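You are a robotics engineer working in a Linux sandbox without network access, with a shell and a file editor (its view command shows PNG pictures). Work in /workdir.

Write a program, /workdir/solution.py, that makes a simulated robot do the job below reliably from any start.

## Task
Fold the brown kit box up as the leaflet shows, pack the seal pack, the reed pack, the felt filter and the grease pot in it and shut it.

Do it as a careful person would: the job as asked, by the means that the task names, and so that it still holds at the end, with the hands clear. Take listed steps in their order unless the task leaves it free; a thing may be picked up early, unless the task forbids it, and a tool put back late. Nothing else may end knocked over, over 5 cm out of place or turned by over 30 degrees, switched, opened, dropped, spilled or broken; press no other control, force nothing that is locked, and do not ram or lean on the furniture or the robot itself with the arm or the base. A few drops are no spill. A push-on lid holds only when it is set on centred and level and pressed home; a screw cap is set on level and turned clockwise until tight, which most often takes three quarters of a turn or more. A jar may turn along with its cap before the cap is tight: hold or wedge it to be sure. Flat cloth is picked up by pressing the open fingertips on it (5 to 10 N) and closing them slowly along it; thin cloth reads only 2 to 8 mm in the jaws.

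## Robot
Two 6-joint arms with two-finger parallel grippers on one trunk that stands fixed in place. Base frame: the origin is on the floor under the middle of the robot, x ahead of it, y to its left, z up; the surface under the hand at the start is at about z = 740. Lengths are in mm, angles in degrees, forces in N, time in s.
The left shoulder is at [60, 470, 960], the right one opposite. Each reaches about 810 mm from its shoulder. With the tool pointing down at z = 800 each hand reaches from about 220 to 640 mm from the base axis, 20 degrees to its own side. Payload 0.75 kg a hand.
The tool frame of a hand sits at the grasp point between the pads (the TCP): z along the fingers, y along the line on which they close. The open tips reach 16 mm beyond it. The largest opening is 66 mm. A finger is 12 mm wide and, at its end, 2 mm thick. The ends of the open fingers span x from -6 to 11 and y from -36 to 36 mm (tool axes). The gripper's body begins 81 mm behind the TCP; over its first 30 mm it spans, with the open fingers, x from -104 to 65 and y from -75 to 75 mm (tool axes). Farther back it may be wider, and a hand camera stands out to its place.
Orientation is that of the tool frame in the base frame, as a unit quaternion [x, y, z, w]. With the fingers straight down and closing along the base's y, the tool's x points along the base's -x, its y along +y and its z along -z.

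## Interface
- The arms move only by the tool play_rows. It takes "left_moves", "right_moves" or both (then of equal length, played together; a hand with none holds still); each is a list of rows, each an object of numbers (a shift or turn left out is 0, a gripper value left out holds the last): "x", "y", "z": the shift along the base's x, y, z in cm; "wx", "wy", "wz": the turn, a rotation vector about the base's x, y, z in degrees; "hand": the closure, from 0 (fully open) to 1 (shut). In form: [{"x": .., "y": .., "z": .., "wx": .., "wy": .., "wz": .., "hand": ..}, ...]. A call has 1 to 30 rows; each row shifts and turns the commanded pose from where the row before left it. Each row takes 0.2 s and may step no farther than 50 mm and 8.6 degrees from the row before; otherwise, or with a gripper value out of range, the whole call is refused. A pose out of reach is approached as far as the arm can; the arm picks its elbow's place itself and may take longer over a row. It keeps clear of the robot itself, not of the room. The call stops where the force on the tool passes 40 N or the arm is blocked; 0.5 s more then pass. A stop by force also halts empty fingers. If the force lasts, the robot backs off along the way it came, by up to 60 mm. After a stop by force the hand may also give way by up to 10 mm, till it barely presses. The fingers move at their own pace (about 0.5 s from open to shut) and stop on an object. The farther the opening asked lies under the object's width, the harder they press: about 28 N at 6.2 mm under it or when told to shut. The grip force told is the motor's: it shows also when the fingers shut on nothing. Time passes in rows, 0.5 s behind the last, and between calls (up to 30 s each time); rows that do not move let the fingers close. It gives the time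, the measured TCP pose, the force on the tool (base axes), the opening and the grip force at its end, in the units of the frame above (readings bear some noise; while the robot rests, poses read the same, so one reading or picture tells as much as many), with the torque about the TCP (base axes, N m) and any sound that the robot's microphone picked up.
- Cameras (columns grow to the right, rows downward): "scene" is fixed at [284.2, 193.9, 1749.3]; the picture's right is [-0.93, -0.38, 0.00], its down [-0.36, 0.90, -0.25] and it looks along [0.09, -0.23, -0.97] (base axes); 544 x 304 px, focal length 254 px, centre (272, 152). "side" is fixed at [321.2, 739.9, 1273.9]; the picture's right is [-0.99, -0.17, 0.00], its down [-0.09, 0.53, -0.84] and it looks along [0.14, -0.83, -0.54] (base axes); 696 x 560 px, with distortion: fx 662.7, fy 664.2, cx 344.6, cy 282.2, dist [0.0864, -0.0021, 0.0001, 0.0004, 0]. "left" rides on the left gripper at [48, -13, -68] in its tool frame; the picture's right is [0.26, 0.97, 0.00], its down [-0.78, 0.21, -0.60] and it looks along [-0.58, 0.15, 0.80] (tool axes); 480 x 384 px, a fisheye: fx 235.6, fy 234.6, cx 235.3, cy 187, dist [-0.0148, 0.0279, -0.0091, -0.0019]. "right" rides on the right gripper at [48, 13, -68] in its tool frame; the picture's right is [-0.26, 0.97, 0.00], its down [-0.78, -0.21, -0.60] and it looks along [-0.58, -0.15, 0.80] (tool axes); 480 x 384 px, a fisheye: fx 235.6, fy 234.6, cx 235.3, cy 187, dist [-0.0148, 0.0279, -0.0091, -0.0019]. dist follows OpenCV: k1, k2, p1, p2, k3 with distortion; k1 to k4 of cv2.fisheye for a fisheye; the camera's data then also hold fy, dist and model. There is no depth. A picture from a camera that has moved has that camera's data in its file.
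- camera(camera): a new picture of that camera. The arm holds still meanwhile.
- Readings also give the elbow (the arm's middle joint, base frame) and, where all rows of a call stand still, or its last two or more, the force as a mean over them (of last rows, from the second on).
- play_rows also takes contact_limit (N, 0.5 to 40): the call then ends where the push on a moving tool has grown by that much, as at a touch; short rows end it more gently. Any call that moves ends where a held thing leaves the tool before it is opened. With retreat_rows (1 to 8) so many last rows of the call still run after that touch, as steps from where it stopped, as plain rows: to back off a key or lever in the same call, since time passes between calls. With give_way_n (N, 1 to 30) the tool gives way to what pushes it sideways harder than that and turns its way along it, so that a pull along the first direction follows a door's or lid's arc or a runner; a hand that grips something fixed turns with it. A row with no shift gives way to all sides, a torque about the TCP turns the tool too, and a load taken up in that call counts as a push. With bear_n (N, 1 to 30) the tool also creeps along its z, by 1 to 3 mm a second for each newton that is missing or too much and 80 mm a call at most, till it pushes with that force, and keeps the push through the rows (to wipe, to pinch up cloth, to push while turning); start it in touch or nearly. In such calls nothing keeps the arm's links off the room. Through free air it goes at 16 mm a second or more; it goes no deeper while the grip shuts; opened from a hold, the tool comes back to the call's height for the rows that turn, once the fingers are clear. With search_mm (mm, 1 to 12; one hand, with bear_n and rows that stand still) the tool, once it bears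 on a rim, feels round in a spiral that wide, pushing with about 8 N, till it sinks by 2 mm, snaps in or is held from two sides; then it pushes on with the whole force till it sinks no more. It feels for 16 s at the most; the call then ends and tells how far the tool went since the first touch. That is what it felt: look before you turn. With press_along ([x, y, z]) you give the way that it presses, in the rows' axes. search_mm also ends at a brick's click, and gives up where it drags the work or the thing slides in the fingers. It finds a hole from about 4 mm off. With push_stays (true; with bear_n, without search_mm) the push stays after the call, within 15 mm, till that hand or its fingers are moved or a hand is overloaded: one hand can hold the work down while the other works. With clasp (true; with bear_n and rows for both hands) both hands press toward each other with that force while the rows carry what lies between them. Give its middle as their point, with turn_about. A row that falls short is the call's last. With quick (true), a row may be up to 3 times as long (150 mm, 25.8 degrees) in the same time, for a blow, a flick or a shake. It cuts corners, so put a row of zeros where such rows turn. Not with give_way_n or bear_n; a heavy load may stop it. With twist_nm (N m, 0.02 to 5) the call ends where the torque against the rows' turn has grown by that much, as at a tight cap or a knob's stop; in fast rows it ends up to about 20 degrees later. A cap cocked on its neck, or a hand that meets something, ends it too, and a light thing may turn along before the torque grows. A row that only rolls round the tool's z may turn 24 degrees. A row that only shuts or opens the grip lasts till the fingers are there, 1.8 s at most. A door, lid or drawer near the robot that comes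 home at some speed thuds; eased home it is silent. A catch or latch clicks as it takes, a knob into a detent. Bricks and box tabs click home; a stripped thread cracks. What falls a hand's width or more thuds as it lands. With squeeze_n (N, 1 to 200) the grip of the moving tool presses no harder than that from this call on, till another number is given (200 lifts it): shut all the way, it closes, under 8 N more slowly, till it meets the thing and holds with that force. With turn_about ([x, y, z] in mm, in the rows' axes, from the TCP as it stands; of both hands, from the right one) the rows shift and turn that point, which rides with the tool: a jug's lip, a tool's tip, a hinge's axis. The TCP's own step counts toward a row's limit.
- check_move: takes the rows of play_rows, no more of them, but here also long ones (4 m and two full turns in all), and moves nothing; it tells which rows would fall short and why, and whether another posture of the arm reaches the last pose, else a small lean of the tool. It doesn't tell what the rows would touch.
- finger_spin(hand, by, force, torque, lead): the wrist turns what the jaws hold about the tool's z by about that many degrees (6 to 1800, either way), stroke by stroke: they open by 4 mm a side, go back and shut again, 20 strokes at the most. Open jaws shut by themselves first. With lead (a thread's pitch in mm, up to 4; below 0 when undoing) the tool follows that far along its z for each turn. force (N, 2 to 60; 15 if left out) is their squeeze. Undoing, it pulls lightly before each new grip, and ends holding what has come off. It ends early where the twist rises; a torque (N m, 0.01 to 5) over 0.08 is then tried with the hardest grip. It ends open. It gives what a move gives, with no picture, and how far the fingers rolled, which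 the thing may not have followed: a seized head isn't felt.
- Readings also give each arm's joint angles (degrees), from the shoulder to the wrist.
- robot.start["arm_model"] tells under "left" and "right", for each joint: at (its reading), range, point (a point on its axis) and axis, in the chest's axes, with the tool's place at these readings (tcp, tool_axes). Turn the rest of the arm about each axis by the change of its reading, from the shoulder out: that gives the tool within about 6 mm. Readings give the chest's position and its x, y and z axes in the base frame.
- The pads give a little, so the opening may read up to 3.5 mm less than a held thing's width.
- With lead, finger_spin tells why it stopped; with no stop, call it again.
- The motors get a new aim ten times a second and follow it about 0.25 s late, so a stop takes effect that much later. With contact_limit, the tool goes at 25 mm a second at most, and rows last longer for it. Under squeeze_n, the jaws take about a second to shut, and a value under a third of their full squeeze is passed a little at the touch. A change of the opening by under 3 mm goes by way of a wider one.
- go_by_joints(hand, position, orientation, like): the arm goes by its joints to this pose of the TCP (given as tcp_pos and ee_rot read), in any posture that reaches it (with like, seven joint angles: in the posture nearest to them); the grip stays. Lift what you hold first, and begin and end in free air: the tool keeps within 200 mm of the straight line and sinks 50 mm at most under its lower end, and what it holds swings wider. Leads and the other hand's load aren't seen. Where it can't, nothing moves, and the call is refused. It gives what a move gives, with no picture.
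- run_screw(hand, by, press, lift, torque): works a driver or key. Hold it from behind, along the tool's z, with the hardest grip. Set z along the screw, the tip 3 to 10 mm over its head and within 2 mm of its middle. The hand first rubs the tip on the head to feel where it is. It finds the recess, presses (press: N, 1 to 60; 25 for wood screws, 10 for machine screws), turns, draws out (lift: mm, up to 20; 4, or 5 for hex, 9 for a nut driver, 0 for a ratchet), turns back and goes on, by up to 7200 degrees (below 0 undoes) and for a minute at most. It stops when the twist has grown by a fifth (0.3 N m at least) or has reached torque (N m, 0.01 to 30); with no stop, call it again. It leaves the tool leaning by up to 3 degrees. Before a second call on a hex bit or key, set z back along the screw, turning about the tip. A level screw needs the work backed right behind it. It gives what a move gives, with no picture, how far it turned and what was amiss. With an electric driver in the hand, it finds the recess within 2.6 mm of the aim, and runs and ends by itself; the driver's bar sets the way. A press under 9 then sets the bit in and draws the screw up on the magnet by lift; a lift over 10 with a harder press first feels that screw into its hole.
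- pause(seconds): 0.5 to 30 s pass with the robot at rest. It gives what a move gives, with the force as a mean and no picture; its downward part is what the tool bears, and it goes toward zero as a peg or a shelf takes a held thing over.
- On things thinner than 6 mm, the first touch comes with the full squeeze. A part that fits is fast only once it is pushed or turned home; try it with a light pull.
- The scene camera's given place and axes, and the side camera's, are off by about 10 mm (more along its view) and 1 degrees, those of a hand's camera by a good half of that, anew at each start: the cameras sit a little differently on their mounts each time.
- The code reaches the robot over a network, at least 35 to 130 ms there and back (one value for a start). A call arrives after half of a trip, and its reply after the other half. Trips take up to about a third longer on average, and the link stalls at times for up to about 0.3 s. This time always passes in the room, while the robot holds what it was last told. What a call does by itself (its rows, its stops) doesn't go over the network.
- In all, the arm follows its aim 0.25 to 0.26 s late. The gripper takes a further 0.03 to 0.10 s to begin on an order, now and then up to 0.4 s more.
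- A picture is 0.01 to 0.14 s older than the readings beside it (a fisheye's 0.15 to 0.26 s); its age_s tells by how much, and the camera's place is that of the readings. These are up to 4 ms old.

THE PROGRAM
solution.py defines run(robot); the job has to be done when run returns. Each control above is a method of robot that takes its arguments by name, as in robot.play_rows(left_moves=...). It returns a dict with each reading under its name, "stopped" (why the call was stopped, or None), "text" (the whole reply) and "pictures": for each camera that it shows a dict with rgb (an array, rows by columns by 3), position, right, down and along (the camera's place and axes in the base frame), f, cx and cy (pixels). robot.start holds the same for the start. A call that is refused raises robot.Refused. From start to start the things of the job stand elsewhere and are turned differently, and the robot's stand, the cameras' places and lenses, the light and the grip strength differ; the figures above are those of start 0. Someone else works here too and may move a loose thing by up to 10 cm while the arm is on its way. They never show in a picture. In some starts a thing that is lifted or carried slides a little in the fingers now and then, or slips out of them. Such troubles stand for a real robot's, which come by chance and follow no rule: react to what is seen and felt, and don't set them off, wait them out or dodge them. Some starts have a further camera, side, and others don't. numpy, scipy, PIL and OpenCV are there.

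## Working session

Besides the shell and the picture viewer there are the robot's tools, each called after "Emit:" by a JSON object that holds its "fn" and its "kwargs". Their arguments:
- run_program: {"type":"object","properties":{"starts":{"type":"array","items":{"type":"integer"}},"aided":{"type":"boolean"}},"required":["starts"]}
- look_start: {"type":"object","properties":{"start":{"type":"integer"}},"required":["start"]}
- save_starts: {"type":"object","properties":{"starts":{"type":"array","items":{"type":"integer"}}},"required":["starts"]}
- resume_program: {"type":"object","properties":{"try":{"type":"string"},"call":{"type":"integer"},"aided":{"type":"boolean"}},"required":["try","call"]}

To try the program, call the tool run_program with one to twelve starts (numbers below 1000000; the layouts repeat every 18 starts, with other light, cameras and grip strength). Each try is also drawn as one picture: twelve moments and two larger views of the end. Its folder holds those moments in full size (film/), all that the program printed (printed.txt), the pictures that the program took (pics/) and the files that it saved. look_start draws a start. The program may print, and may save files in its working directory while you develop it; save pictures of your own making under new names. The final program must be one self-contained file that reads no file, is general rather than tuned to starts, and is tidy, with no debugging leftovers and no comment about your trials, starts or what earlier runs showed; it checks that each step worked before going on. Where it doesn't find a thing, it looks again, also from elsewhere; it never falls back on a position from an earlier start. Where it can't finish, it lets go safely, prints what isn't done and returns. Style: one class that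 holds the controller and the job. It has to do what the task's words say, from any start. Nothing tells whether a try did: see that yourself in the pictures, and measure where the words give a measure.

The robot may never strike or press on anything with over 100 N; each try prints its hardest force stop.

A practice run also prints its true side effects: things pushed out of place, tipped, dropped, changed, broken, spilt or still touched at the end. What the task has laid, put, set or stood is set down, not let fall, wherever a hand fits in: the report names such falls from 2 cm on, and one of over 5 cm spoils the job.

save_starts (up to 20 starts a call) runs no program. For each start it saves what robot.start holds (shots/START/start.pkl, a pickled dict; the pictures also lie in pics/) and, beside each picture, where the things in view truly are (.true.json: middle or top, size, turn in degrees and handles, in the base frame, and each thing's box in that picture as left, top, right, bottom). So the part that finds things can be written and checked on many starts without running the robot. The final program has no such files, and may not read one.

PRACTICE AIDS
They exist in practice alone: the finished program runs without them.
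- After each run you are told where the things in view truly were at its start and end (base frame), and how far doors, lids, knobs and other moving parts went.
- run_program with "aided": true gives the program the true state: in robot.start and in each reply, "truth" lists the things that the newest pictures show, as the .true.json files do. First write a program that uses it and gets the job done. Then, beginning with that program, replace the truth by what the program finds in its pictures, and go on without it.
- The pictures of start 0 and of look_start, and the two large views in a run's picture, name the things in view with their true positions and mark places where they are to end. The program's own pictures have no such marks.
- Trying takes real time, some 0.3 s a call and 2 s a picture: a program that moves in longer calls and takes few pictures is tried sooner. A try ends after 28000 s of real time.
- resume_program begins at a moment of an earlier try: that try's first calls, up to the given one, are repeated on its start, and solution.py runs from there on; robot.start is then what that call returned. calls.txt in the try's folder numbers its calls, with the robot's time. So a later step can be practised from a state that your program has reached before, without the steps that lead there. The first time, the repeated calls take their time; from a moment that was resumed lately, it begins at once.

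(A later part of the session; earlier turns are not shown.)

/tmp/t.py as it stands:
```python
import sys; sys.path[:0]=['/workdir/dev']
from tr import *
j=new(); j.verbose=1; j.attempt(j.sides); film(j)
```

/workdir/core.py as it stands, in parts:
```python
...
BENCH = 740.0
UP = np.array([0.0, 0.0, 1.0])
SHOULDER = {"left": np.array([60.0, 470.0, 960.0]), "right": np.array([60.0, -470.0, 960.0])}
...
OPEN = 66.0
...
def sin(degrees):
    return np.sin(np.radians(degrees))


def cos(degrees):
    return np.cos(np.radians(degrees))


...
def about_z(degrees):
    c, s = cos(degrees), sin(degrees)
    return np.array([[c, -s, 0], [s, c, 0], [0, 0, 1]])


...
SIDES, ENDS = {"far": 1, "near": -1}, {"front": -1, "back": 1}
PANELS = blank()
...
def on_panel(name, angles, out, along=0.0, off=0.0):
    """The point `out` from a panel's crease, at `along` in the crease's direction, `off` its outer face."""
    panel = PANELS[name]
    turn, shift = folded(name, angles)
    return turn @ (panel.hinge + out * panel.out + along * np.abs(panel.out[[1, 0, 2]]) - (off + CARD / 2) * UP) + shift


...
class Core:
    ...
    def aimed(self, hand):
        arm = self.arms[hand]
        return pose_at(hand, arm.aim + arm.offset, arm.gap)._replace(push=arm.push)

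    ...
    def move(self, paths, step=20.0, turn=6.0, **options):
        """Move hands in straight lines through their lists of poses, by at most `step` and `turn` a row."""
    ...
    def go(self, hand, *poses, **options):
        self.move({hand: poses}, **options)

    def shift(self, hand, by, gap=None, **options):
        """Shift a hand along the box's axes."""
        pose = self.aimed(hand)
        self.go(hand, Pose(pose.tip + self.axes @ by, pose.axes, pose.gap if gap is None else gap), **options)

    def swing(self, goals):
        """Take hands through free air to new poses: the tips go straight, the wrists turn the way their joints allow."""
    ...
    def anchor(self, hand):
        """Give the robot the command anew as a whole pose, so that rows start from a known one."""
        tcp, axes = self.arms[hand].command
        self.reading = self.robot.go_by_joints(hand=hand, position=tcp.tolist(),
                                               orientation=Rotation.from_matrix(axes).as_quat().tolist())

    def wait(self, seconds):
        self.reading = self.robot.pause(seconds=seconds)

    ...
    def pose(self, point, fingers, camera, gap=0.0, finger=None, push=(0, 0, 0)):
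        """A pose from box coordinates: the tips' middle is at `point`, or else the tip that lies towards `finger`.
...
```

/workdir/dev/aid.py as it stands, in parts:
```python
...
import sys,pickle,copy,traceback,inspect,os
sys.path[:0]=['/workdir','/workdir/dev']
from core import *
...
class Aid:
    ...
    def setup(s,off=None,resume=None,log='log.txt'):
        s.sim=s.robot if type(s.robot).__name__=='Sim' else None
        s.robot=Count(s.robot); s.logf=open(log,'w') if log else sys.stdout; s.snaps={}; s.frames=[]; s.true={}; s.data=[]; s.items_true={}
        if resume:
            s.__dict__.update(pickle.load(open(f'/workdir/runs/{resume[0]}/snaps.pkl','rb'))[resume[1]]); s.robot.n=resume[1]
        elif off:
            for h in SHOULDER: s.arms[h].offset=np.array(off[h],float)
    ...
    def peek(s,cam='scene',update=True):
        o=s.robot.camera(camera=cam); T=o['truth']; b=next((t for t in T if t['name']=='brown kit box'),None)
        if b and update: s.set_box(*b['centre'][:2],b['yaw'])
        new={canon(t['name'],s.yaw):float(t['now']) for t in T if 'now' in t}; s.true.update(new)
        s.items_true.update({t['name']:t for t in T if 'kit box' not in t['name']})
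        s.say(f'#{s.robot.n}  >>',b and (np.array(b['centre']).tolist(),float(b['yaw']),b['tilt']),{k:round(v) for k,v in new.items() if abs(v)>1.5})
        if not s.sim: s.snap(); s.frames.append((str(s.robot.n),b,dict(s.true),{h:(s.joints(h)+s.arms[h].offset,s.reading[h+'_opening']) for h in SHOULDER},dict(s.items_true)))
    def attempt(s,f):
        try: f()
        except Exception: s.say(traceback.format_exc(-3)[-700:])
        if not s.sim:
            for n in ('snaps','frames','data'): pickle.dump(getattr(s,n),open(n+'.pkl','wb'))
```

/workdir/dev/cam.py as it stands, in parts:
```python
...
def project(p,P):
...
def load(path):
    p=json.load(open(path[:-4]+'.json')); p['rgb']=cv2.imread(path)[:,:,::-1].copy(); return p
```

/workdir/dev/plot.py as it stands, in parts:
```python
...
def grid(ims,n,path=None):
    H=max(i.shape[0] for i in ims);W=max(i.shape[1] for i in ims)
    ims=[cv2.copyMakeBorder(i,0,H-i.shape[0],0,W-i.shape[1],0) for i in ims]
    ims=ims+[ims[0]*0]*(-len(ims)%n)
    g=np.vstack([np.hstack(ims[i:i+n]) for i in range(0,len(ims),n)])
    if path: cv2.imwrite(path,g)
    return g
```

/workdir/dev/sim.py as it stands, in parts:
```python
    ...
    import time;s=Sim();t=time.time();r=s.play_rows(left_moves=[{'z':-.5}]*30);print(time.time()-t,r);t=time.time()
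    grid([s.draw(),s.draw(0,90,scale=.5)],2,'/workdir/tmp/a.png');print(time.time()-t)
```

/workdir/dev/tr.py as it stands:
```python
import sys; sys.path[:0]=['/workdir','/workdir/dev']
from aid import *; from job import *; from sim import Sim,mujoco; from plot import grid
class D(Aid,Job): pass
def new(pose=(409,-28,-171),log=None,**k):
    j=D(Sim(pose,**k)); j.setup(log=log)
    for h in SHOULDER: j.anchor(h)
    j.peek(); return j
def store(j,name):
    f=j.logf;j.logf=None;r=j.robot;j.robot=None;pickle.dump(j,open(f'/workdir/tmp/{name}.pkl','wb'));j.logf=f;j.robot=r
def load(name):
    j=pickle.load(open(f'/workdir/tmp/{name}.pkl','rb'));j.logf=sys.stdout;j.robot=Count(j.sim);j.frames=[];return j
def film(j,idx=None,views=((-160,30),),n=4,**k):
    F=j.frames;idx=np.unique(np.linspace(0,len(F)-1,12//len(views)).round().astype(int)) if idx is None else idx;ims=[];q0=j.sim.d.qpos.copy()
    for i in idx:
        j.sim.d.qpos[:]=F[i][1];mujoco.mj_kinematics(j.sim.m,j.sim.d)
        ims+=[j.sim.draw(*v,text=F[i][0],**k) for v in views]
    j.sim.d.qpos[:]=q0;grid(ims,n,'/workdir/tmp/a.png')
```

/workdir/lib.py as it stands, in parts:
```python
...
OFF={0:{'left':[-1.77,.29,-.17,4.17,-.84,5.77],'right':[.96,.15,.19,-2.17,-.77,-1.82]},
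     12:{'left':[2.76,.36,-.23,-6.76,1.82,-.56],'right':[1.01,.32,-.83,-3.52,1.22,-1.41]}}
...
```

View /workdir/start0/pics/000_side.png

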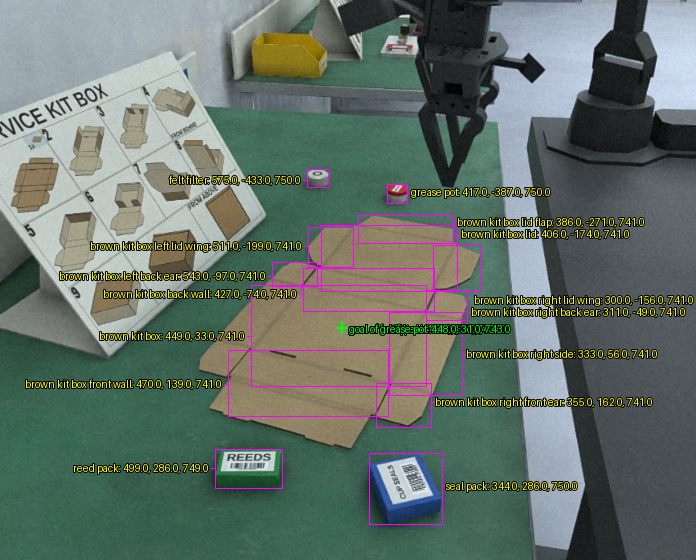

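```bash
cd /workdir && cat dev/summ.py; python3 dev/summ.py; cat dev/poses.json | head -c 1200; echo; grep -n OFF lib.py; python3 - <<'E'
import json
T=json.load(open('/workdir/shots/12/pics/000_scene.true.json')) if 0 else None
import glob
print(glob.glob('/workdir/shots/12/*')+glob.glob('/workdir/shots/12/pics/*'))
E
cat dev/cam.py
```

```text
import json,glob,pickle,sys
for s in range(18):
    th={}
    for f in glob.glob(f'shots/{s}/pics/*.true.json'):
        for t in json.load(open(f))['things']: th[t['name']]=t
    d=pickle.load(open(f'shots/{s}/start.pkl','rb'))
    print('==',s,list(d['pictures']),d['chest position'],d['chest axes'][0],d['left_tcp_pos'],d['right_tcp_pos'])
    for n in ['brown kit box','brown kit box inside','seal pack','reed pack','felt filter','grease pot']:
        t=th.get(n)
        if t: print('  ',n,t.get('centre',t.get('top')),t['size'],t['yaw'],t.get('foot_top_z'))
    print('   others',[n.replace('brown kit box ','') for n in th if n not in ['brown kit box','brown kit box inside','seal pack','reed pack','felt filter','grease pot']])
== 0 ['scene', 'right', 'left', 'side'] [0.1, 0.0, 959.7] [1.0, -0.0004, 0.0] [322.0, 147.6, 1036.3] [360.7, -211.0, 997.6]
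   brown kit box [449.0, 33.0, 741.0] [183.0, 163.0, 3.0] 168.0 [740.0, 743.0]
   brown kit box inside [448.0, 31.0, 743.0] [156.0, 126.0] 168.0 None
   seal pack [344.0, 286.0, 750.0] [58.0, 54.0, 20.0] -65.0 [740.0, 760.0]
   reed pack [499.0, 286.0, 749.0] [62.0, 34.0, 18.0] -170.0 [740.0, 758.0]
   felt filter [575.0, -433.0, 750.0] [42.0, 41.0, 20.0] 25.0 [740.0, 760.0]
   grease pot [417.0, -387.0, 750.0] [38.0, 37.0, 21.0] -102.0 [740.0, 761.0]
   others ['lid', 'lid flap', 'right lid wing', 'left lid wing', 'back wall', 'right front ear', 'right back ear', 'right side', 'front wall', 'left back ear']
== 1 ['scene', 'right', 'left', 'side'] [0.1, 0.1, 960.1] [1.0, -0.0004, 0.0] [371.5, 192.4, 1016.4] [362.0, -209.9, 975.8]
   brown kit box [398.0, -40.0, 741.0] [183.0, 163.0, 3.0] -22.0 [740.0, 743.0]
   brown kit box inside [398.0, -38.0, 743.0] [156.0, 126.0] -22.0 None
   seal pack [467.0, 407.0, 750.0] [58.0, 54.0, 20.0] -3.0 [740.0, 760.0]
   reed pack [597.0, 326.0, 749.0] [62.0, 34.0, 18.0] 60.0 [740.0, 758.0]
   felt filter [548.0, -276.0, 750.0] [42.0, 41.0, 20.0] -87.0 [740.0, 760.0]
   grease pot [426.0, -414.0, 750.0] [38.0, 37.0, 21.0] 105.0 [740.0, 761.0]
   others ['inner wall', 'wall top', 'front wall', 'right front ear', 'left lid wing', 'left front ear', 'left back ear', 'lid', 'right side', 'back wall']
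== 2 ['scene', 'right', 'left', 'side'] [-0.1, -0.1, 960.1] [1.0, -0.0004, 0.0] [371.1, 290.5, 994.5] [287.7, -37.9, 1067.0]
   brown kit box [423.0, 137.0, 741.0] [183.0, 163.0, 3.0] 15.0 [740.0, 743.0]
   brown kit box inside [423.0, 138.0, 743.0] [156.0, 126.0] 15.0 None
   seal pack [637.0, 420.0, 750.0] [58.0, 54.0, 20.0] 41.0 [740.0, 760.0]
   reed pack [538.0, 430.0, 749.0] [62.0, 34.0, 18.0] -24.0 [740.0, 758.0]
   felt filter [304.0, -209.0, 750.0] [42.0, 41.0, 20.0] -97.0 [740.0, 760.0]
   grease pot [460.0, -230.0, 750.0] [38.0, 37.0, 21.0] 149.0 [740.0, 761.0]
   others ['lid', 'back wall', 'left lid wing', 'left back ear', 'right lid wing', 'right back ear', 'lid flap', 'left side', 'right side', 'left front ear']
== 3 ['scene', 'right', 'left', 'side'] [0.1, 0.1, 959.9] [1.0, -0.0004, 0.0] [323.3, 144.5, 1011.6] [316.9, -157.8, 1044.4]
   brown kit box [424.0, -60.0, 741.0] [183.0, 163.0, 3.0] 18.0 [740.0, 743.0]
   brown kit box inside [424.0, -58.0, 743.0] [156.0, 126.0] 18.0 None
   seal pack [586.0, 332.0, 750.0] [58.0, 54.0, 20.0] 160.0 [740.0, 760.0]
   reed pack [347.0, 329.0, 749.0] [62.0, 34.0, 18.0] 14.0 [740.0, 758.0]
   felt filter [335.0, -308.0, 750.0] [42.0, 41.0, 20.0] 102.0 [740.0, 760.0]
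   grease pot [501.0, -331.0, 750.0] [38.0, 37.0, 21.0] -69.0 [740.0, 761.0]
   others ['lid', 'left lid wing', 'lid flap', 'back wall', 'right lid wing', 'left back ear', 'left side', 'left front ear', 'right back ear', 'front wall']
== 4 ['scene', 'right', 'left', 'side'] [0.0, 0.0, 960.1] [1.0, -0.0004, 0.0] [282.6, 65.2, 1072.7] [316.2, -159.7, 1053.7]
   brown kit box [447.0, -84.0, 741.0] [183.0, 163.0, 3.0] -6.0 [740.0, 743.0]
   brown kit box inside [447.0, -82.0, 743.0] [156.0, 126.0] -6.0 None
   seal pack [585.0, 364.0, 750.0] [58.0, 54.0, 20.0] 155.0 [740.0, 760.0]
   reed pack [652.0, 276.0, 749.0] [62.0, 34.0, 18.0] 4.0 [740.0, 758.0]
   felt filter [620.0, -360.0, 750.0] [42.0, 41.0, 20.0] 171.0 [740.0, 760.0]
   grease pot [415.0, -458.0, 750.0] [38.0, 37.0, 21.0] 122.0 [740.0, 761.0]
   others ['left front ear', 'left side', 'front wall', 'left back ear', 'wall top', 'inner wall', 'left lid wing', 'back wall', 'lid', 'right front ear']
== 5 ['scene', 'right', 'left', 'side'] [-0.0, 0.1, 960.0] [1.0, -0.0004, 0.0] [264.9, 118.2, 1065.9] [426.4, -217.9, 972.4]
   brown kit box [411.0, -28.0, 741.0] [183.0, 163.0, 3.0] -20.0 [740.0, 743.0]
   brown kit box inside [412.0, -26.0, 743.0] [156.0, 126.0] -20.0 None
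   seal pack [407.0, 456.0, 750.0] [58.0, 54.0, 20.0] -9.0 [740.0, 760.0]
   reed pack [360.0, 333.0, 749.0] [62.0, 34.0, 18.0] 130.0 [740.0, 758.0]
   felt filter [503.0, -375.0, 750.0] [42.0, 41.0, 20.0] -106.0 [740.0, 760.0]
   grease pot [436.0, -301.0, 750.0] [38.0, 37.0, 21.0] 111.0 [740.0, 761.0]
   others ['right front ear', 'inner wall', 'wall top', 'front wall', 'right side', 'left front ear', 'left back ear', 'left side', 'left lid wing', 'right back ear']
== 6 ['scene', 'right', 'left', 'side'] [0.0, 0.1, 960.1] [1.0, -0.0004, 0.0] [406.6, 250.6, 973.8] [422.9, -759.9, 1002.0]
   brown kit box [435.0, 17.0, 741.0] [183.0, 163.0, 3.0] -9.0 [740.0, 743.0]
   brown kit box inside [436.0, 19.0, 743.0] [156.0, 126.0] -9.0 None
   seal pack [593.0, 388.0, 750.0] [58.0, 54.0, 20.0] 161.0 [740.0, 760.0]
   reed pack [331.0, 405.0, 749.0] [62.0, 34.0, 18.0] 2.0 [740.0, 758.0]
   felt filter [650.0, -237.0, 750.0] [42.0, 41.0, 20.0] 83.0 [740.0, 760.0]
   grease pot [589.0, -352.0, 750.0] [38.0, 37.0, 21.0] -14.0 [740.0, 761.0]
   others ['left lid wing', 'lid', 'lid flap', 'left back ear', 'back wall', 'right lid wing', 'right back ear', 'left side', 'right side', 'left front ear']
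== 7 ['scene', 'right', 'left', 'side'] [-0.1, 0.0, 960.0] [1.0, -0.0004, 0.0] [337.1, 109.1, 1012.9] [376.1, -182.4, 1000.5]
   brown kit box [435.0, -75.0, 741.0] [183.0, 163.0, 3.0] 10.0 [740.0, 743.0]
   brown kit box inside [434.0, -73.0, 743.0] [156.0, 126.0] 10.0 None
   seal pack [565.0, 282.0, 750.0] [58.0, 54.0, 20.0] 82.0 [740.0, 760.0]
   reed pack [446.0, 356.0, 749.0] [62.0, 34.0, 18.0] -64.0 [740.0, 758.0]
   felt filter [305.0, -371.0, 750.0] [42.0, 41.0, 20.0] -73.0 [740.0, 760.0]
   grease pot [277.0, -254.0, 750.0] [38.0, 37.0, 21.0] -39.0 [740.0, 761.0]
   others ['left front ear', 'front wall', 'wall top', 'left lid wing', 'lid', 'left side', 'inner wall', 'back wall', 'left back ear', 'lid flap']
== 8 ['scene', 'right', 'left', 'side'] [-0.0, -0.0, 959.9] [1.0, -0.0004, 0.0] [320.5, 151.4, 1056.3] [372.6, -189.9, 1014.8]
   brown kit box [449.0, -10.0, 741.0] [183.0, 163.0, 3.0] -5.0 [740.0, 743.0]
   brown kit box inside [450.0, -9.0, 743.0] [156.0, 126.0] -5.0 None
   seal pack [693.0, 309.0, 750.0] [58.0, 54.0, 20.0] 128.0 [740.0, 760.0]
   reed pack [278.0, 417.0, 749.0] [62.0, 34.0, 18.0] 49.0 [740.0, 758.0]
   felt filter [444.0, -274.0, 750.0] [42.0, 41.0, 20.0] 49.0 [740.0, 760.0]
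   grease pot [439.0, -389.0, 750.0] [38.0, 37.0, 21.0] 123.0 [740.0, 761.0]
   others ['inner wall', 'wall top', 'left front ear', 'front wall', 'left back ear', 'left lid wing', 'right front ear', 'left side', 'back wall', 'lid']
== 9 ['scene', 'right', 'left', 'side'] [0.1, 0.2, 960.0] [1.0, -0.0004, 0.0] [317.2, 158.3, 1044.7] [317.8, -156.4, 1058.1]
   brown kit box [457.0, -41.0, 741.0] [183.0, 163.0, 3.0] -4.0 [740.0, 743.0]
   brown kit box inside [457.0, -39.0, 743.0] [156.0, 126.0] -4.0 None
   seal pack [570.0, 359.0, 750.0] [58.0, 54.0, 20.0] 47.0 [740.0, 760.0]
   reed pack [418.0, 416.0, 749.0] [62.0, 34.0, 18.0] -150.0 [740.0, 758.0]
   felt filter [558.0, -342.0, 750.0] [42.0, 41.0, 20.0] 20.0 [740.0, 760.0]
   grease pot [337.0, -329.0, 750.0] [38.0, 37.0, 21.0] 101.0 [740.0, 761.0]
   others ['left lid wing', 'left back ear', 'left front ear', 'lid', 'left side', 'wall top', 'front wall', 'inner wall', 'back wall', 'lid flap']
== 10 ['scene', 'right', 'left', 'side'] [-0.2, 0.0, 960.1] [1.0, 0.0, 0.0] [315.0, 161.2, 1050.3] [275.0, -91.4, 1059.9]
   brown kit box [428.0, -29.0, 741.0] [183.0, 163.0, 3.0] 24.0 [740.0, 743.0]
   brown kit box inside [428.0, -28.0, 743.0] [156.0, 126.0] 24.0 None
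   seal pack [417.0, 460.0, 750.0] [58.0, 54.0, 20.0] 147.0 [740.0, 760.0]
   reed pack [291.0, 384.0, 749.0] [62.0, 34.0, 18.0] -127.0 [740.0, 758.0]
   felt filter [620.0, -365.0, 750.0] [42.0, 41.0, 20.0] -68.0 [740.0, 760.0]
   grease pot [550.0, -355.0, 750.0] [38.0, 37.0, 21.0] -17.0 [740.0, 761.0]
   others ['lid', 'left side', 'left lid wing', 'lid flap', 'back wall', 'left front ear', 'right lid wing', 'left back ear', 'right back ear', 'front wall']
== 11 ['scene', 'right', 'left', 'side'] [-0.3, 0.0, 959.9] [1.0, -0.0004, 0.0] [324.0, 144.1, 1064.4] [331.5, -123.2, 982.1]
   brown kit box [434.0, -36.0, 741.0] [183.0, 163.0, 3.0] -4.0 [740.0, 743.0]
   brown kit box inside [434.0, -34.0, 743.0] [156.0, 126.0] -4.0 None
   seal pack [582.0, 464.0, 750.0] [58.0, 54.0, 20.0] 66.0 [740.0, 760.0]
   reed pack [444.0, 372.0, 749.0] [62.0, 34.0, 18.0] -78.0 [740.0, 758.0]
   felt filter [494.0, -325.0, 750.0] [42.0, 41.0, 20.0] -32.0 [740.0, 760.0]
   grease pot [707.0, -245.0, 750.0] [38.0, 37.0, 21.0] -163.0 [740.0, 761.0]
   others ['left front ear', 'front wall', 'left side', 'wall top', 'inner wall', 'left back ear', 'right front ear', 'left lid wing', 'back wall', 'right side']
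== 12 ['scene', 'right', 'left', 'side'] [-0.1, 0.1, 960.0] [1.0, -0.0004, 0.0] [327.2, 134.8, 1017.0] [316.1, -159.8, 1072.3]
   brown kit box [409.0, -28.0, 741.0] [183.0, 163.0, 3.0] -171.0 [740.0, 743.0]
   brown kit box inside [409.0, -30.0, 743.0] [156.0, 126.0] -171.0 None
   seal pack [495.0, 354.0, 750.0] [58.0, 54.0, 20.0] -125.0 [740.0, 760.0]
   reed pack [653.0, 356.0, 749.0] [62.0, 34.0, 18.0] -38.0 [740.0, 758.0]
   felt filter [459.0, -431.0, 750.0] [42.0, 41.0, 20.0] 19.0 [740.0, 760.0]
   grease pot [387.0, -447.0, 750.0] [38.0, 37.0, 21.0] -8.0 [740.0, 761.0]
   others ['inner wall', 'wall top', 'front wall', 'right front ear', 'right back ear', 'right side', 'left front ear', 'right lid wing', 'back wall', 'lid']
== 13 ['scene', 'right', 'left', 'side'] [0.1, 0.1, 960.1] [1.0, 0.0, 0.0] [380.4, 173.0, 987.2] [334.5, -115.8, 1015.9]
   brown kit box [422.0, -21.0, 741.0] [183.0, 163.0, 3.0] 10.0 [740.0, 743.0]
   brown kit box inside [422.0, -19.0, 743.0] [156.0, 126.0] 10.0 None
   seal pack [562.0, 315.0, 750.0] [58.0, 54.0, 20.0] 174.0 [740.0, 760.0]
   reed pack [351.0, 366.0, 749.0] [62.0, 34.0, 18.0] 169.0 [740.0, 758.0]
   felt filter [306.0, -240.0, 750.0] [42.0, 41.0, 20.0] -142.0 [740.0, 760.0]
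   grease pot [504.0, -272.0, 750.0] [38.0, 37.0, 21.0] -160.0 [740.0, 761.0]
   others ['lid', 'back wall', 'left lid wing', 'lid flap', 'right lid wing', 'left front ear', 'left side', 'left back ear', 'right back ear', 'front wall']
== 14 ['scene', 'right', 'left', 'side'] [0.0, -0.1, 959.9] [1.0, -0.0004, 0.0] [330.9, 125.9, 995.2] [348.7, -231.7, 1065.5]
   brown kit box [461.0, -44.0, 741.0] [183.0, 163.0, 3.0] 0.0 [740.0, 743.0]
   brown kit box inside [461.0, -42.0, 743.0] [156.0, 126.0] 0.0 None
   seal pack [652.0, 192.0, 750.0] [58.0, 54.0, 20.0] 137.0 [740.0, 760.0]
   reed pack [373.0, 323.0, 749.0] [62.0, 34.0, 18.0] -170.0 [740.0, 758.0]
   felt filter [489.0, -421.0, 750.0] [42.0, 41.0, 20.0] -141.0 [740.0, 760.0]
   grease pot [291.0, -277.0, 750.0] [38.0, 37.0, 21.0] -31.0 [740.0, 761.0]
   others ['left lid wing', 'left back ear', 'lid', 'back wall', 'left side', 'lid flap', 'left front ear', 'inner wall', 'wall top', 'right lid wing']
== 15 ['scene', 'right', 'left', 'side'] [-0.0, 0.0, 960.0] [1.0, -0.0004, 0.0] [369.6, 196.2, 1031.5] [342.8, -88.6, 1017.2]
   brown kit box [470.0, 69.0, 741.0] [183.0, 163.0, 3.0] -178.0 [740.0, 743.0]
   brown kit box inside [470.0, 68.0, 743.0] [156.0, 126.0] -178.0 None
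   seal pack [543.0, 387.0, 750.0] [58.0, 54.0, 20.0] -98.0 [740.0, 760.0]
   reed pack [656.0, 502.0, 749.0] [62.0, 34.0, 18.0] -177.0 [740.0, 758.0]
   felt filter [705.0, -195.0, 750.0] [42.0, 41.0, 20.0] 151.0 [740.0, 760.0]
   grease pot [441.0, -320.0, 750.0] [38.0, 37.0, 21.0] -157.0 [740.0, 761.0]
   others ['right back ear', 'right lid wing', 'right front ear', 'wall top', 'front wall', 'inner wall', 'back wall', 'right side', 'lid', 'lid flap']
== 16 ['scene', 'right', 'left', 'side'] [-0.1, -0.1, 959.8] [1.0, -0.0004, 0.0] [331.4, 125.5, 1051.9] [323.9, -143.0, 1000.6]
   brown kit box [490.0, -49.0, 741.0] [183.0, 163.0, 3.0] 9.0 [740.0, 743.0]
   brown kit box inside [490.0, -47.0, 743.0] [156.0, 126.0] 9.0 None
   seal pack [655.0, 361.0, 750.0] [58.0, 54.0, 20.0] -167.0 [740.0, 760.0]
   reed pack [536.0, 344.0, 749.0] [62.0, 34.0, 18.0] -92.0 [740.0, 758.0]
   felt filter [443.0, -321.0, 750.0] [42.0, 41.0, 20.0] 115.0 [740.0, 760.0]
   grease pot [339.0, -278.0, 750.0] [38.0, 37.0, 21.0] 98.0 [740.0, 761.0]
   others ['left front ear', 'left side', 'left lid wing', 'left back ear', 'front wall', 'wall top', 'lid', 'inner wall', 'back wall', 'lid flap']
== 17 ['scene', 'right', 'left', 'side'] [0.2, -0.1, 960.0] [1.0, -0.0004, 0.0] [381.0, 171.3, 967.4] [333.7, -118.6, 1049.9]
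   brown kit box [489.0, 47.0, 741.0] [183.0, 163.0, 3.0] -12.0 [740.0, 743.0]
   brown kit box inside [490.0, 49.0, 743.0] [156.0, 126.0] -12.0 None
   seal pack [544.0, 427.0, 750.0] [58.0, 54.0, 20.0] -100.0 [740.0, 760.0]
   reed pack [349.0, 318.0, 749.0] [62.0, 34.0, 18.0] -174.0 [740.0, 758.0]
   felt filter [566.0, -299.0, 750.0] [42.0, 41.0, 20.0] -101.0 [740.0, 760.0]
   grease pot [319.0, -215.0, 750.0] [38.0, 37.0, 21.0] -9.0 [740.0, 761.0]
   others ['left back ear', 'left side', 'left lid wing', 'back wall', 'lid', 'left front ear', 'inner wall', 'lid flap', 'wall top', 'front wall']
[[448.5376649125466, 32.66795442490198, 168.35493622015355], [397.71995774674144, -39.85249039907029, -22.22894947017151], [423.3895218884063, 136.76576832018156, 15.273378703866245], [424.1771595743982, -60.00732140067543, 17.900273598330667], [446.8163853374564, -83.90301581495518, -6.4100278419859125], [411.0795594579124, -27.787621484798727, -20.459524168227777], [435.582129250863, 16.87560419234549, -8.610430815446882], [434.84626760888636, -74.96588614579923, 10.407513577952221], [449.48872094640916, -10.265661277133704, -5.41089240159157], [457.1410712965737, -40.98307199849687, -3.748734987798005], [428.60204283215046, -29.24093037362261, 24.12561703256523], [433.61239943839325, -35.91895671593237, -4.401264706175237], [408.9721016804137, -28.30344925762757, -171.0071037901753], [422.0842628845217, -20.584479336547332, 10.083383653160928], [461.2547016476121, -43.81099047893279, 0.11909497727906483], [469.42440795634616, 69.62194356197296, -178.19484492028073], [490.0890599539169, -48.84600062741425, 9.393826594302995], [489.2206497997811, 46.99294143565741, -12.041816631378028]]
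7:OFF={0:{'left':[-1.77,.29,-.17,4.17,-.84,5.77],'right':[.96,.15,.19,-2.17,-.77,-1.82]},
14:        s.robot=robot; s.r=robot.start; s.log=[]; s.truth={}; s.off={h:np.array(v) for h,v in OFF[start].items()}
['/workdir/shots/12/start.pkl', '/workdir/shots/12/pics', '/workdir/shots/12/pics/000_scene.png', '/workdir/shots/12/pics/000_left.json', '/workdir/shots/12/pics/000_left.png', '/workdir/shots/12/pics/000_side.true.json', '/workdir/shots/12/pics/000_scene.json', '/workdir/shots/12/pics/000_scene.true.json', '/workdir/shots/12/pics/000_right.true.json', '/workdir/shots/12/pics/000_right.png', '/workdir/shots/12/pics/000_left.true.json', '/workdir/shots/12/pics/000_side.json', '/workdir/shots/12/pics/000_right.json', '/workdir/shots/12/pics/000_side.png']
import numpy as np, cv2, json
def project(p,P):
    P=np.asarray(P,float)
    A=np.array([p['right'],p['down'],p['along']],float)
    q=(P-np.asarray(p['position']))@A.T
    f=p['f'];fy=p.get('fy',f);m=p.get('model')
    if m=='fisheye':
        r=np.hypot(q[...,0],q[...,1])+1e-9;t=np.arctan2(r,q[...,2]);k=p['dist']
        d=t*(1+k[0]*t**2+k[1]*t**4+k[2]*t**6+k[3]*t**8)
        x,y=q[...,0]/r*d,q[...,1]/r*d
    else:
        x,y=q[...,0]/q[...,2],q[...,1]/q[...,2]
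        if m:
            k1,k2,p1,p2,k3=p['dist'];r2=x*x+y*y;g=1+k1*r2+k2*r2**2+k3*r2**3
            x,y=x*g+2*p1*x*y+p2*(r2+2*x*x),y*g+p1*(r2+2*y*y)+2*p2*x*y
    return np.stack([f*x+p['cx'],fy*y+p['cy']],-1)
def load(path):
    p=json.load(open(path[:-4]+'.json')); p['rgb']=cv2.imread(path)[:,:,::-1].copy(); return p
```

```bash
cd /workdir && cat > dev/tops.py <<'E'
import sys; sys.path[:0]=['/workdir/dev']
from cam import *; from plot import grid
ims=[]
ys,xs=np.meshgrid(np.arange(560,-560,-2.8),np.arange(850,180,-2.8))
P=np.dstack([xs,ys,xs*0+741])
for s in range(18):
    p=load(f'/workdir/shots/{s}/pics/000_scene.png');m=project(p,P).astype(np.float32)
    im=cv2.remap(p['rgb'][:,:,::-1],m[...,0],m[...,1],cv2.INTER_CUBIC);cv2.putText(im,str(s),(3,18),0,.7,(0,255,255),2);ims.append(im)
grid(ims,4,'/workdir/tmp/a.png')
E
python3 dev/tops.py
```

```text
(no output)
```

View /workdir/tmp/a.png

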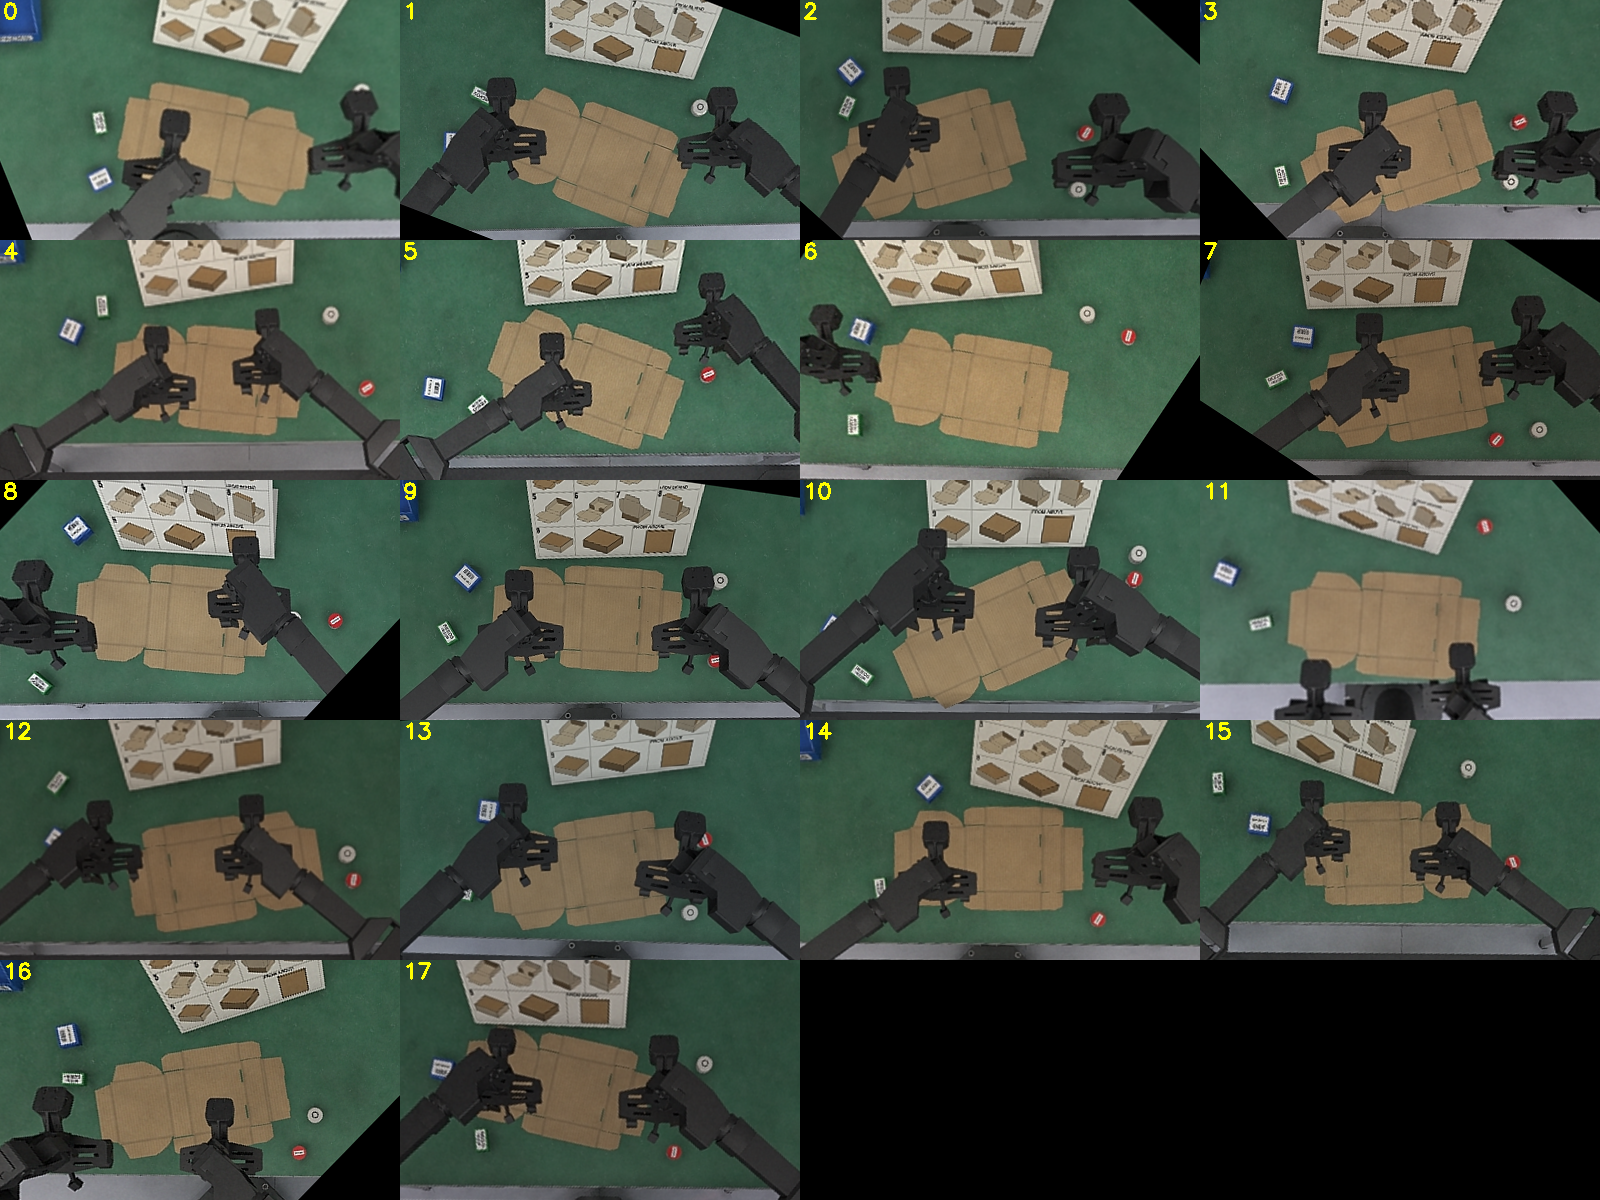

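```bash
cd /workdir && cat > job.py <<'E'
from core import *


def leaning(u, v):
    """Direction of fingers that point down and by these angles towards +u and +v."""
    return np.array([np.tan(np.radians(u)), np.tan(np.radians(v)), -1.0])


class Job(Core):
    def hold(self, hand, u, v, fingers, camera, newtons=22):
        self.travel(hand, self.pose([u, v, 30], fingers, camera))
        self.go(hand, *[self.pose([u, v, 5], fingers, camera, push=-newtons * t * UP) for t in np.linspace(0, 1, 5)], step=9)

    def travel(self, hand, goal, height=90):
        now = self.aimed(hand)
        if now.push.any():
            self.go(hand, *[now._replace(push=now.push * t, tip=now.tip + (1 - t) * 2 * UP) for t in (0.66, 0.33, 0)])
        if now.tip[2] < BENCH + height - 5:
            self.shift(hand, [0, 0, BENCH + height - now.tip[2]])
        self.swing({hand: goal._replace(tip=np.r_[goal.tip[:2], max(goal.tip[2], BENCH + height)])})
        self.go(hand, goal)

    def prise(self, hand, name, width, along, fingers, camera, upto=45, preload=12, lift=4):
        out = PANELS[name].out
        def at(point, push=(0,0,0)): return self.pose(point + 2 * UP, fingers, camera, OPEN, out, push)
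        edge = on_panel(name, {}, width, along)
        self.travel(hand, at(edge + 9 * out + 25 * UP))
        self.go(hand, at(edge + 9 * out), at(edge + 9 * out, -4 * UP), step=7)
        self.go(hand, at(edge, -4*UP - 3*out), at(edge, -4*UP - preload/2*out), at(edge, -4*UP - preload*out), step=3)
        for A in ((0,1,2,4),(6,8,10),(15,20),(30,upto)):
            self.go(hand, *[at(on_panel(name, {name: a}, width, along), -preload*(out*cos(a)+UP*sin(a)) + lift*min(1,a/8)*(UP*cos(a)-out*sin(a))) for a in A], step=4)
            self.peek(hand)

    def sweep(self, hand, name, width, along, fingers, camera, start, floor=0):
        out = PANELS[name].out
        def at(point, push=(0,0,0)): return self.pose(point + floor * UP, fingers, camera, OPEN, out, push)
        def touch(a):
            return on_panel(name, {name: a}, width, along) - 11 * UP if a < 90 else on_panel(name, {name: a}, width - 11, along)
        def push(a): return 4*(UP*cos(a)-out*sin(a)) - np.interp(a,[20,70],[7,0])*(out*cos(a)+UP*sin(a))
        self.go(hand, at(touch(start) + 12 * out + 30*UP), at(touch(start) + 12 * out),step=8)
        self.peek(hand)
        self.go(hand, at(touch(start)), *[at(touch(a),push(a)) for a in np.linspace(start, 70, 8)], step=9)
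        self.peek(hand)
        self.go(hand, *[at(touch(a),push(a)) for a in np.linspace(70, 142, 8)], step=9)
        self.peek(hand)
        self.wait(15)
        self.go(hand, at(touch(110)), at(touch(80)+4*out), at(touch(80)+20*out+ 45 * UP), step=15)
        self.peek(hand)

    def sides(self):
        F, B = self.hand["front"], self.hand["back"]
        self.hold(B, 0, -10, leaning(8, -30), [0, -1, 0])
        for side, s in SIDES.items():
            fingers = about_z(-6*s) @ leaning(-s * (8 if s > 0 else 2), 30)
            camera = about_z(-6*s) @ [0, 1, 0]
            self.prise(F, f"{side} side", 53, -35, fingers, camera)
            self.sweep(F, f"{side} side", 53, -50, fingers, camera, 17)
E
python3 /tmp/t.py | cut -c1-150
cat > solution.py <<'E'
import sys; sys.path[:0]=['/workdir','/workdir/dev']
from aid import *; from job import *
class D(Aid,Job): pass
def run(robot):
    j=D(robot); j.setup(OFF[0 if abs(robot.start['left_tcp_pos'][1]-147.6)<2 else 12])
    def f():
        for h in SHOULDER: j.anchor(h)
        j.peek()
        j.sides()
    j.attempt(f)
E
```

```text
#3  >> ([409.0, -28.0, 741.5], -171.0, 0) {}
#4 8s travel:20 B [-0. -9. 87.] e [-0.4  0.6 -2.6] f [-7.  9.  6.] g0 [0. 0. 0.]
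#5 10s travel:21 B [-1. -9. 27.] e [-0.6  0.8 -3.1] f [ 2. -0.  3.] g0 [0. 0. 0.]
#6 12s hold:12 B [ -0. -10.   5.] e [-0.   0.2  0.1] f [-7.  8. 30.] g0 [-1.1  0.8 22. ]
#7 18s travel:20 F [120. -32.  86.] e [-0.7 -0.8 -4.2] f [-10. -12.   7.] g66 [0. 0. 0.]
#8 19s travel:21 F [120. -33.  26.] e [-1.1 -1.3 -5.2] f [1. 2. 3.] g66 [0. 0. 0.]
#9 21s prise:28 F [121. -32.   8.] e [-0.2 -0.   1. ] f [-12. -15.  15.] g66 [-3.3 -4.6  8. ]
#10 23s prise:29 F [114. -32.   7.] e [ 1.9 -0.5  0.3] f [21.  9. -2.] g66 [11.3 -1.2  5. ]
#11 24s prise:31 F [114. -32.  13.] e [ 1.7 -0.2  2.7] f [22. 11. -9.] g66 [12.3 -1.1 -1. ]
#12  >> ([410.0, -26.5, 741.5], -171.1, 0) {'far side': 6}
#13 25s prise:31 F [112. -32.  19.] e [ 0.2 -0.   3.2] f [ 20.  12. -10.] g66 [10.   0.6 -2. ]
#14  >> ([409.9, -26.4, 741.5], -171.0, 0) {'far side': 12}
#15 27s prise:31 F [109. -31.  27.] e [-0.1  0.4  1.7] f [21. 11. -7.] g66 [11.2 -0.3  0. ]
#16  >> ([409.7, -26.4, 741.4], -171.0, 0) {'far side': 20}
#17 29s prise:31 F [ 98. -31.  45.] e [0.6 0.4 0. ] f [20. 12. -1.] g66 [12.   0.9  6. ]
#18  >> ([409.5, -26.4, 741.4], -171.0, 0) {'far side': 42}
#19 31s sweep:40 F [122. -47.   8.] e [-0.6 -0.2 -1.4] f [-11. -14.  11.] g66 [-1.7 -2.3  3. ]
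#20  >> ([409.5, -26.4, 741.5], -170.9, 0) {'far side': 18}
#21 34s sweep:42 F [ 78. -45.  48.] e [-1.   1.3  3.1] f [ 11.  11. -10.] g66 [ 3.   0.5 -2. ]
#22  >> ([409.4, -26.4, 741.5], -170.9, 0) {'far side': 71}
#23 37s sweep:44 F [ 36. -45.  43.] e [9.1 2.  9.6] f [13.  5.  5.] g66 [ 7.4 -1.9 10. ]
#24  >> ([409.3, -26.4, 741.4], -170.9, 0) {'far side': 126, 'far front ear': -5, 'far back ear': -6}
#26 54s sweep:47 F [ 90. -46.  95.] e [0.3 0.3 3.3] f [-2. -0. -3.] g66 [0. 0. 0.]
#27  >> ([409.3, -26.4, 741.4], -170.9, 0) {'far side': 74}
#28 57s travel:20 F [-121.  -31.   92.] e [-0.3  0.3  1.9] f [ 3. 10. -7.] g66 [0. 0. 0.]
  range left [ -60.5   27.7   99.6  -35.9   19.5 -132.8] [ -60.5   35.4  100.5  -25.5   27.  -121.6]
#29 59s travel:21 F [-123.  -31.   41.] e [0. 0. 0.] f [-1. -1.  1.] g66 [ 0.2 -1.   3. ]
  ** ["the force on the tool passed its limit {'left': array([-4.2, 27.1, 36.6]), 'right': array([-0.1, -0.1, 23. ])}"]
  !! HIT travel:21 {'left rail/plate': 37}
Traceback (most recent call last):
  File "/workdir/core.py", line 232, in move
    self.play(tracks, **options)
    ~~~~~~~~~^^^^^^^^^^^^^^^^^^^
  File "/workdir/dev/aid.py", line 31, in play
    try: super().play(tracks,**o)
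         ~~~~~~~~~~~~^^^^^^^^^^^^
  File "/workdir/core.py", line 217, in play
    raise Setback(f"a move was stopped: {self.reading['stopped']}")
core.Setback: a move was stopped: the force on the tool passed its limit {'left': array([-4.2, 27.1, 36.6]), 'right': array([-0.1, -0.1, 23. ])}
```

Emit:
{"fn": "run_program", "kwargs": {"starts": [0], "aided": true}}

```text
start 0: the program ran to its end; ended at 12 s after 6 calls; force stops 0; side effects: kit box is still touched; picture: runs/024_start0/film.png
truly, at the start (base frame, mm): brown kit box middle [449.0, 33.0, 741.0], turned 168.0 degrees; seal pack middle [344.0, 286.0, 750.0], turned -65.0 degrees; brown kit box inside top [448.0, 31.0, 743.0], turned 168.0 degrees; reed pack middle [499.0, 286.0, 749.0], turned -170.0 degrees; felt filter middle [575.0, -433.0, 750.0], turned 25.0 degrees; grease pot middle [417.0, -387.0, 750.0], turned -102.0 degrees; brown kit box lid middle [406.0, -174.0, 741.0], turned to 0.0 degrees (shut 90.0, open 0.0); brown kit box lid flap middle [386.0, -271.0, 741.0], turned to 0.0 degrees (shut 90.0, open 0.0); brown kit box right lid wing middle [300.0, -156.0, 741.0], turned to 0.0 degrees (shut 90.0, open 0.0); brown kit box left lid wing middle [511.0, -199.0, 741.0], turned to 0.0 degrees (shut 90.0, open 0.0); brown kit box back wall middle [427.0, -74.0, 741.0], turned to -0.0 degrees (shut 90.0, open 0.0); brown kit box right front ear middle [355.0, 162.0, 741.0], turned to -0.0 degrees (shut 90.0, open 0.0); brown kit box right back ear middle [311.0, -49.0, 741.0], turned to 0.0 degrees (shut 90.0, open 0.0); brown kit box right side middle [333.0, 56.0, 741.0], turned to 0.0 degrees (shut 90.0, open 0.0); brown kit box front wall middle [470.0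, 139.0, 741.0], turned to -0.0 degrees (shut 90.0, open 0.0); brown kit box left back ear middle [543.0, -97.0, 741.0], turned to 0.0 degrees (shut 90.0, open 0.0)
truly, at the end (base frame, mm): brown kit box middle [449.0, 33.0, 741.0], turned 168.0 degrees; seal pack middle [344.0, 286.0, 750.0], turned -65.0 degrees; brown kit box inside top [448.0, 31.0, 743.0], turned 168.0 degrees; reed pack middle [499.0, 286.0, 749.0], turned -170.0 degrees; felt filter middle [575.0, -433.0, 750.0], turned 25.0 degrees; grease pot middle [417.0, -387.0, 750.0], turned -102.0 degrees; brown kit box front wall middle [471.0, 139.0, 741.0], turned to 0.0 degrees (shut 90.0, open 0.0); brown kit box back wall middle [427.0, -73.0, 741.0], turned to 0.0 degrees (shut 90.0, open 0.0); brown kit box right side middle [333.0, 56.0, 741.0], turned to 0.0 degrees (shut 90.0, open 0.0); brown kit box left side middle [564.0, 9.0, 741.0], turned to 0.0 degrees (shut 90.0, open 0.0); brown kit box wall top middle [477.0, 168.0, 741.0], turned to -0.0 degrees (shut 90.0, open 0.0); brown kit box right front ear middle [355.0, 162.0, 742.0], turned to 0.0 degrees (shut 90.0, open 0.0); brown kit box right back ear middle [311.0, -49.0, 741.0], turned to 0.0 degrees (shut 90.0, open 0.0); brown kit box left front ear middle [586.0, 114.0, 742.0], turned to 0.0 degrees (shut 90.0, open 0.0); brown kit box left back ear middle [543.0, -96.0, 741.0], turned to 0.0 degrees (shut 90.0, open 0.0); brown kit box inner wall middle [483.0, 197.0, 742.0], turned to -0.0 degrees (shut 90.0, open 0.0)
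truly, parts that move: brown kit box lid turns from 90 (shut) to 0 (open) degrees: 0 at the start, 0 to 0 on the way, 0 at the end; brown kit box lid flap turns from 90 (shut) to 0 (open) degrees: 0 at the start, 0 to 0 on the way, 0 at the end; brown kit box right lid wing turns from 90 (shut) to 0 (open) degrees: 0 at the start, 0 to 0 on the way, 0 at the end; brown kit box left lid wing turns from 90 (shut) to 0 (open) degrees: 0 at the start, 0 to 0 on the way, 0 at the end; brown kit box back wall turns from 90 (shut) to 0 (open) degrees: -0 at the start, -0 to -0 on the way, 0 at the end; brown kit box right front ear turns from 90 (shut) to 0 (open) degrees: -0 at the start, -0 to -0 on the way, 0 at the end; brown kit box right back ear turns from 90 (shut) to 0 (open) degrees: 0 at the start, 0 to 0 on the way, 0 at the end; brown kit box right side turns from 90 (shut) to 0 (open) degrees: 0 at the start, 0 to 0 on the way, 0 at the end
```

```bash
cd /workdir && ./L
```

```text
#3  >> ([449.0, 33.0, 741.0], 168.0, 0) {}
#4 8s travel:20 B [ 0. -9. 88.] e [ 0.4  0.9 -1.6] f [-6. 11.  2.] g0
#5 10s travel:21 B [-1. -9. 23.] e [-1.3  1.  -7.4] f [-2.  3.  3.] g0
#6 12s hold:12 B [ -1. -12.   5.] e [-1.  -1.5  0. ] f [-2.  5. 19.] g0
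  range left [ -49.7   13.1   11.5  -34.3   83.8 -123.4] [-28.8  73.5  78.7  -1.2  95.1 -52.9]
#6 12s travel:20 F [-144.  -84.  281.] e [1.2 1.  2.1] f [-2. -2. -1.] g66
Traceback (most recent call last):
  File "/workdir/core.py", line 253, in swing
    self.play(tracks)
    ~~~~~~~~~^^^^^^^^
  File "/workdir/dev/aid.py", line 31, in play
    try: super().play(tracks,**o)
         ~~~~~~~~~~~~^^^^^^^^^^^^
  File "/workdir/core.py", line 206, in play
    raise Setback(f"the {hand} arm cannot reach")
core.Setback: the left arm cannot reach
```

```bash
cd /workdir && cat > solution.py <<'E'
import sys; sys.path[:0]=['/workdir','/workdir/dev']
from aid import *; from job import *
class D(Aid,Job): pass
def run(robot):
    j=D(robot); j.setup(OFF[12])
    def f():
        for h in SHOULDER: j.anchor(h)
        j.peek()
        F,B=j.hand['front'],j.hand['back'];s=1
        j.hold(B, 0, -10, leaning(8, -30), [0, -1, 0])
        fingers = about_z(-6*s) @ leaning(-s * (8 if s > 0 else 2), 30)
        camera = about_z(-6*s) @ [0, 1, 0]
        j.prise(F, "far side", 53, -35, fingers, camera)
        j.sweep(F, "far side", 53, -50, fingers, camera, 17)
        j.hold(B, 0, 200, leaning(8, -10), [0, -1, 0],5)
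        j.hold(F, 0, -110, leaning(8, 10), [0, 1, 0],5)
        j.peek()
        for d in ([30,0,0],[0,30,0]):
            j.move({h:[j.aimed(h)._replace(tip=j.aimed(h).tip+d)] for h in SHOULDER},step=4); j.peek()
    j.attempt(f)
E
```

```text
(no output)
```

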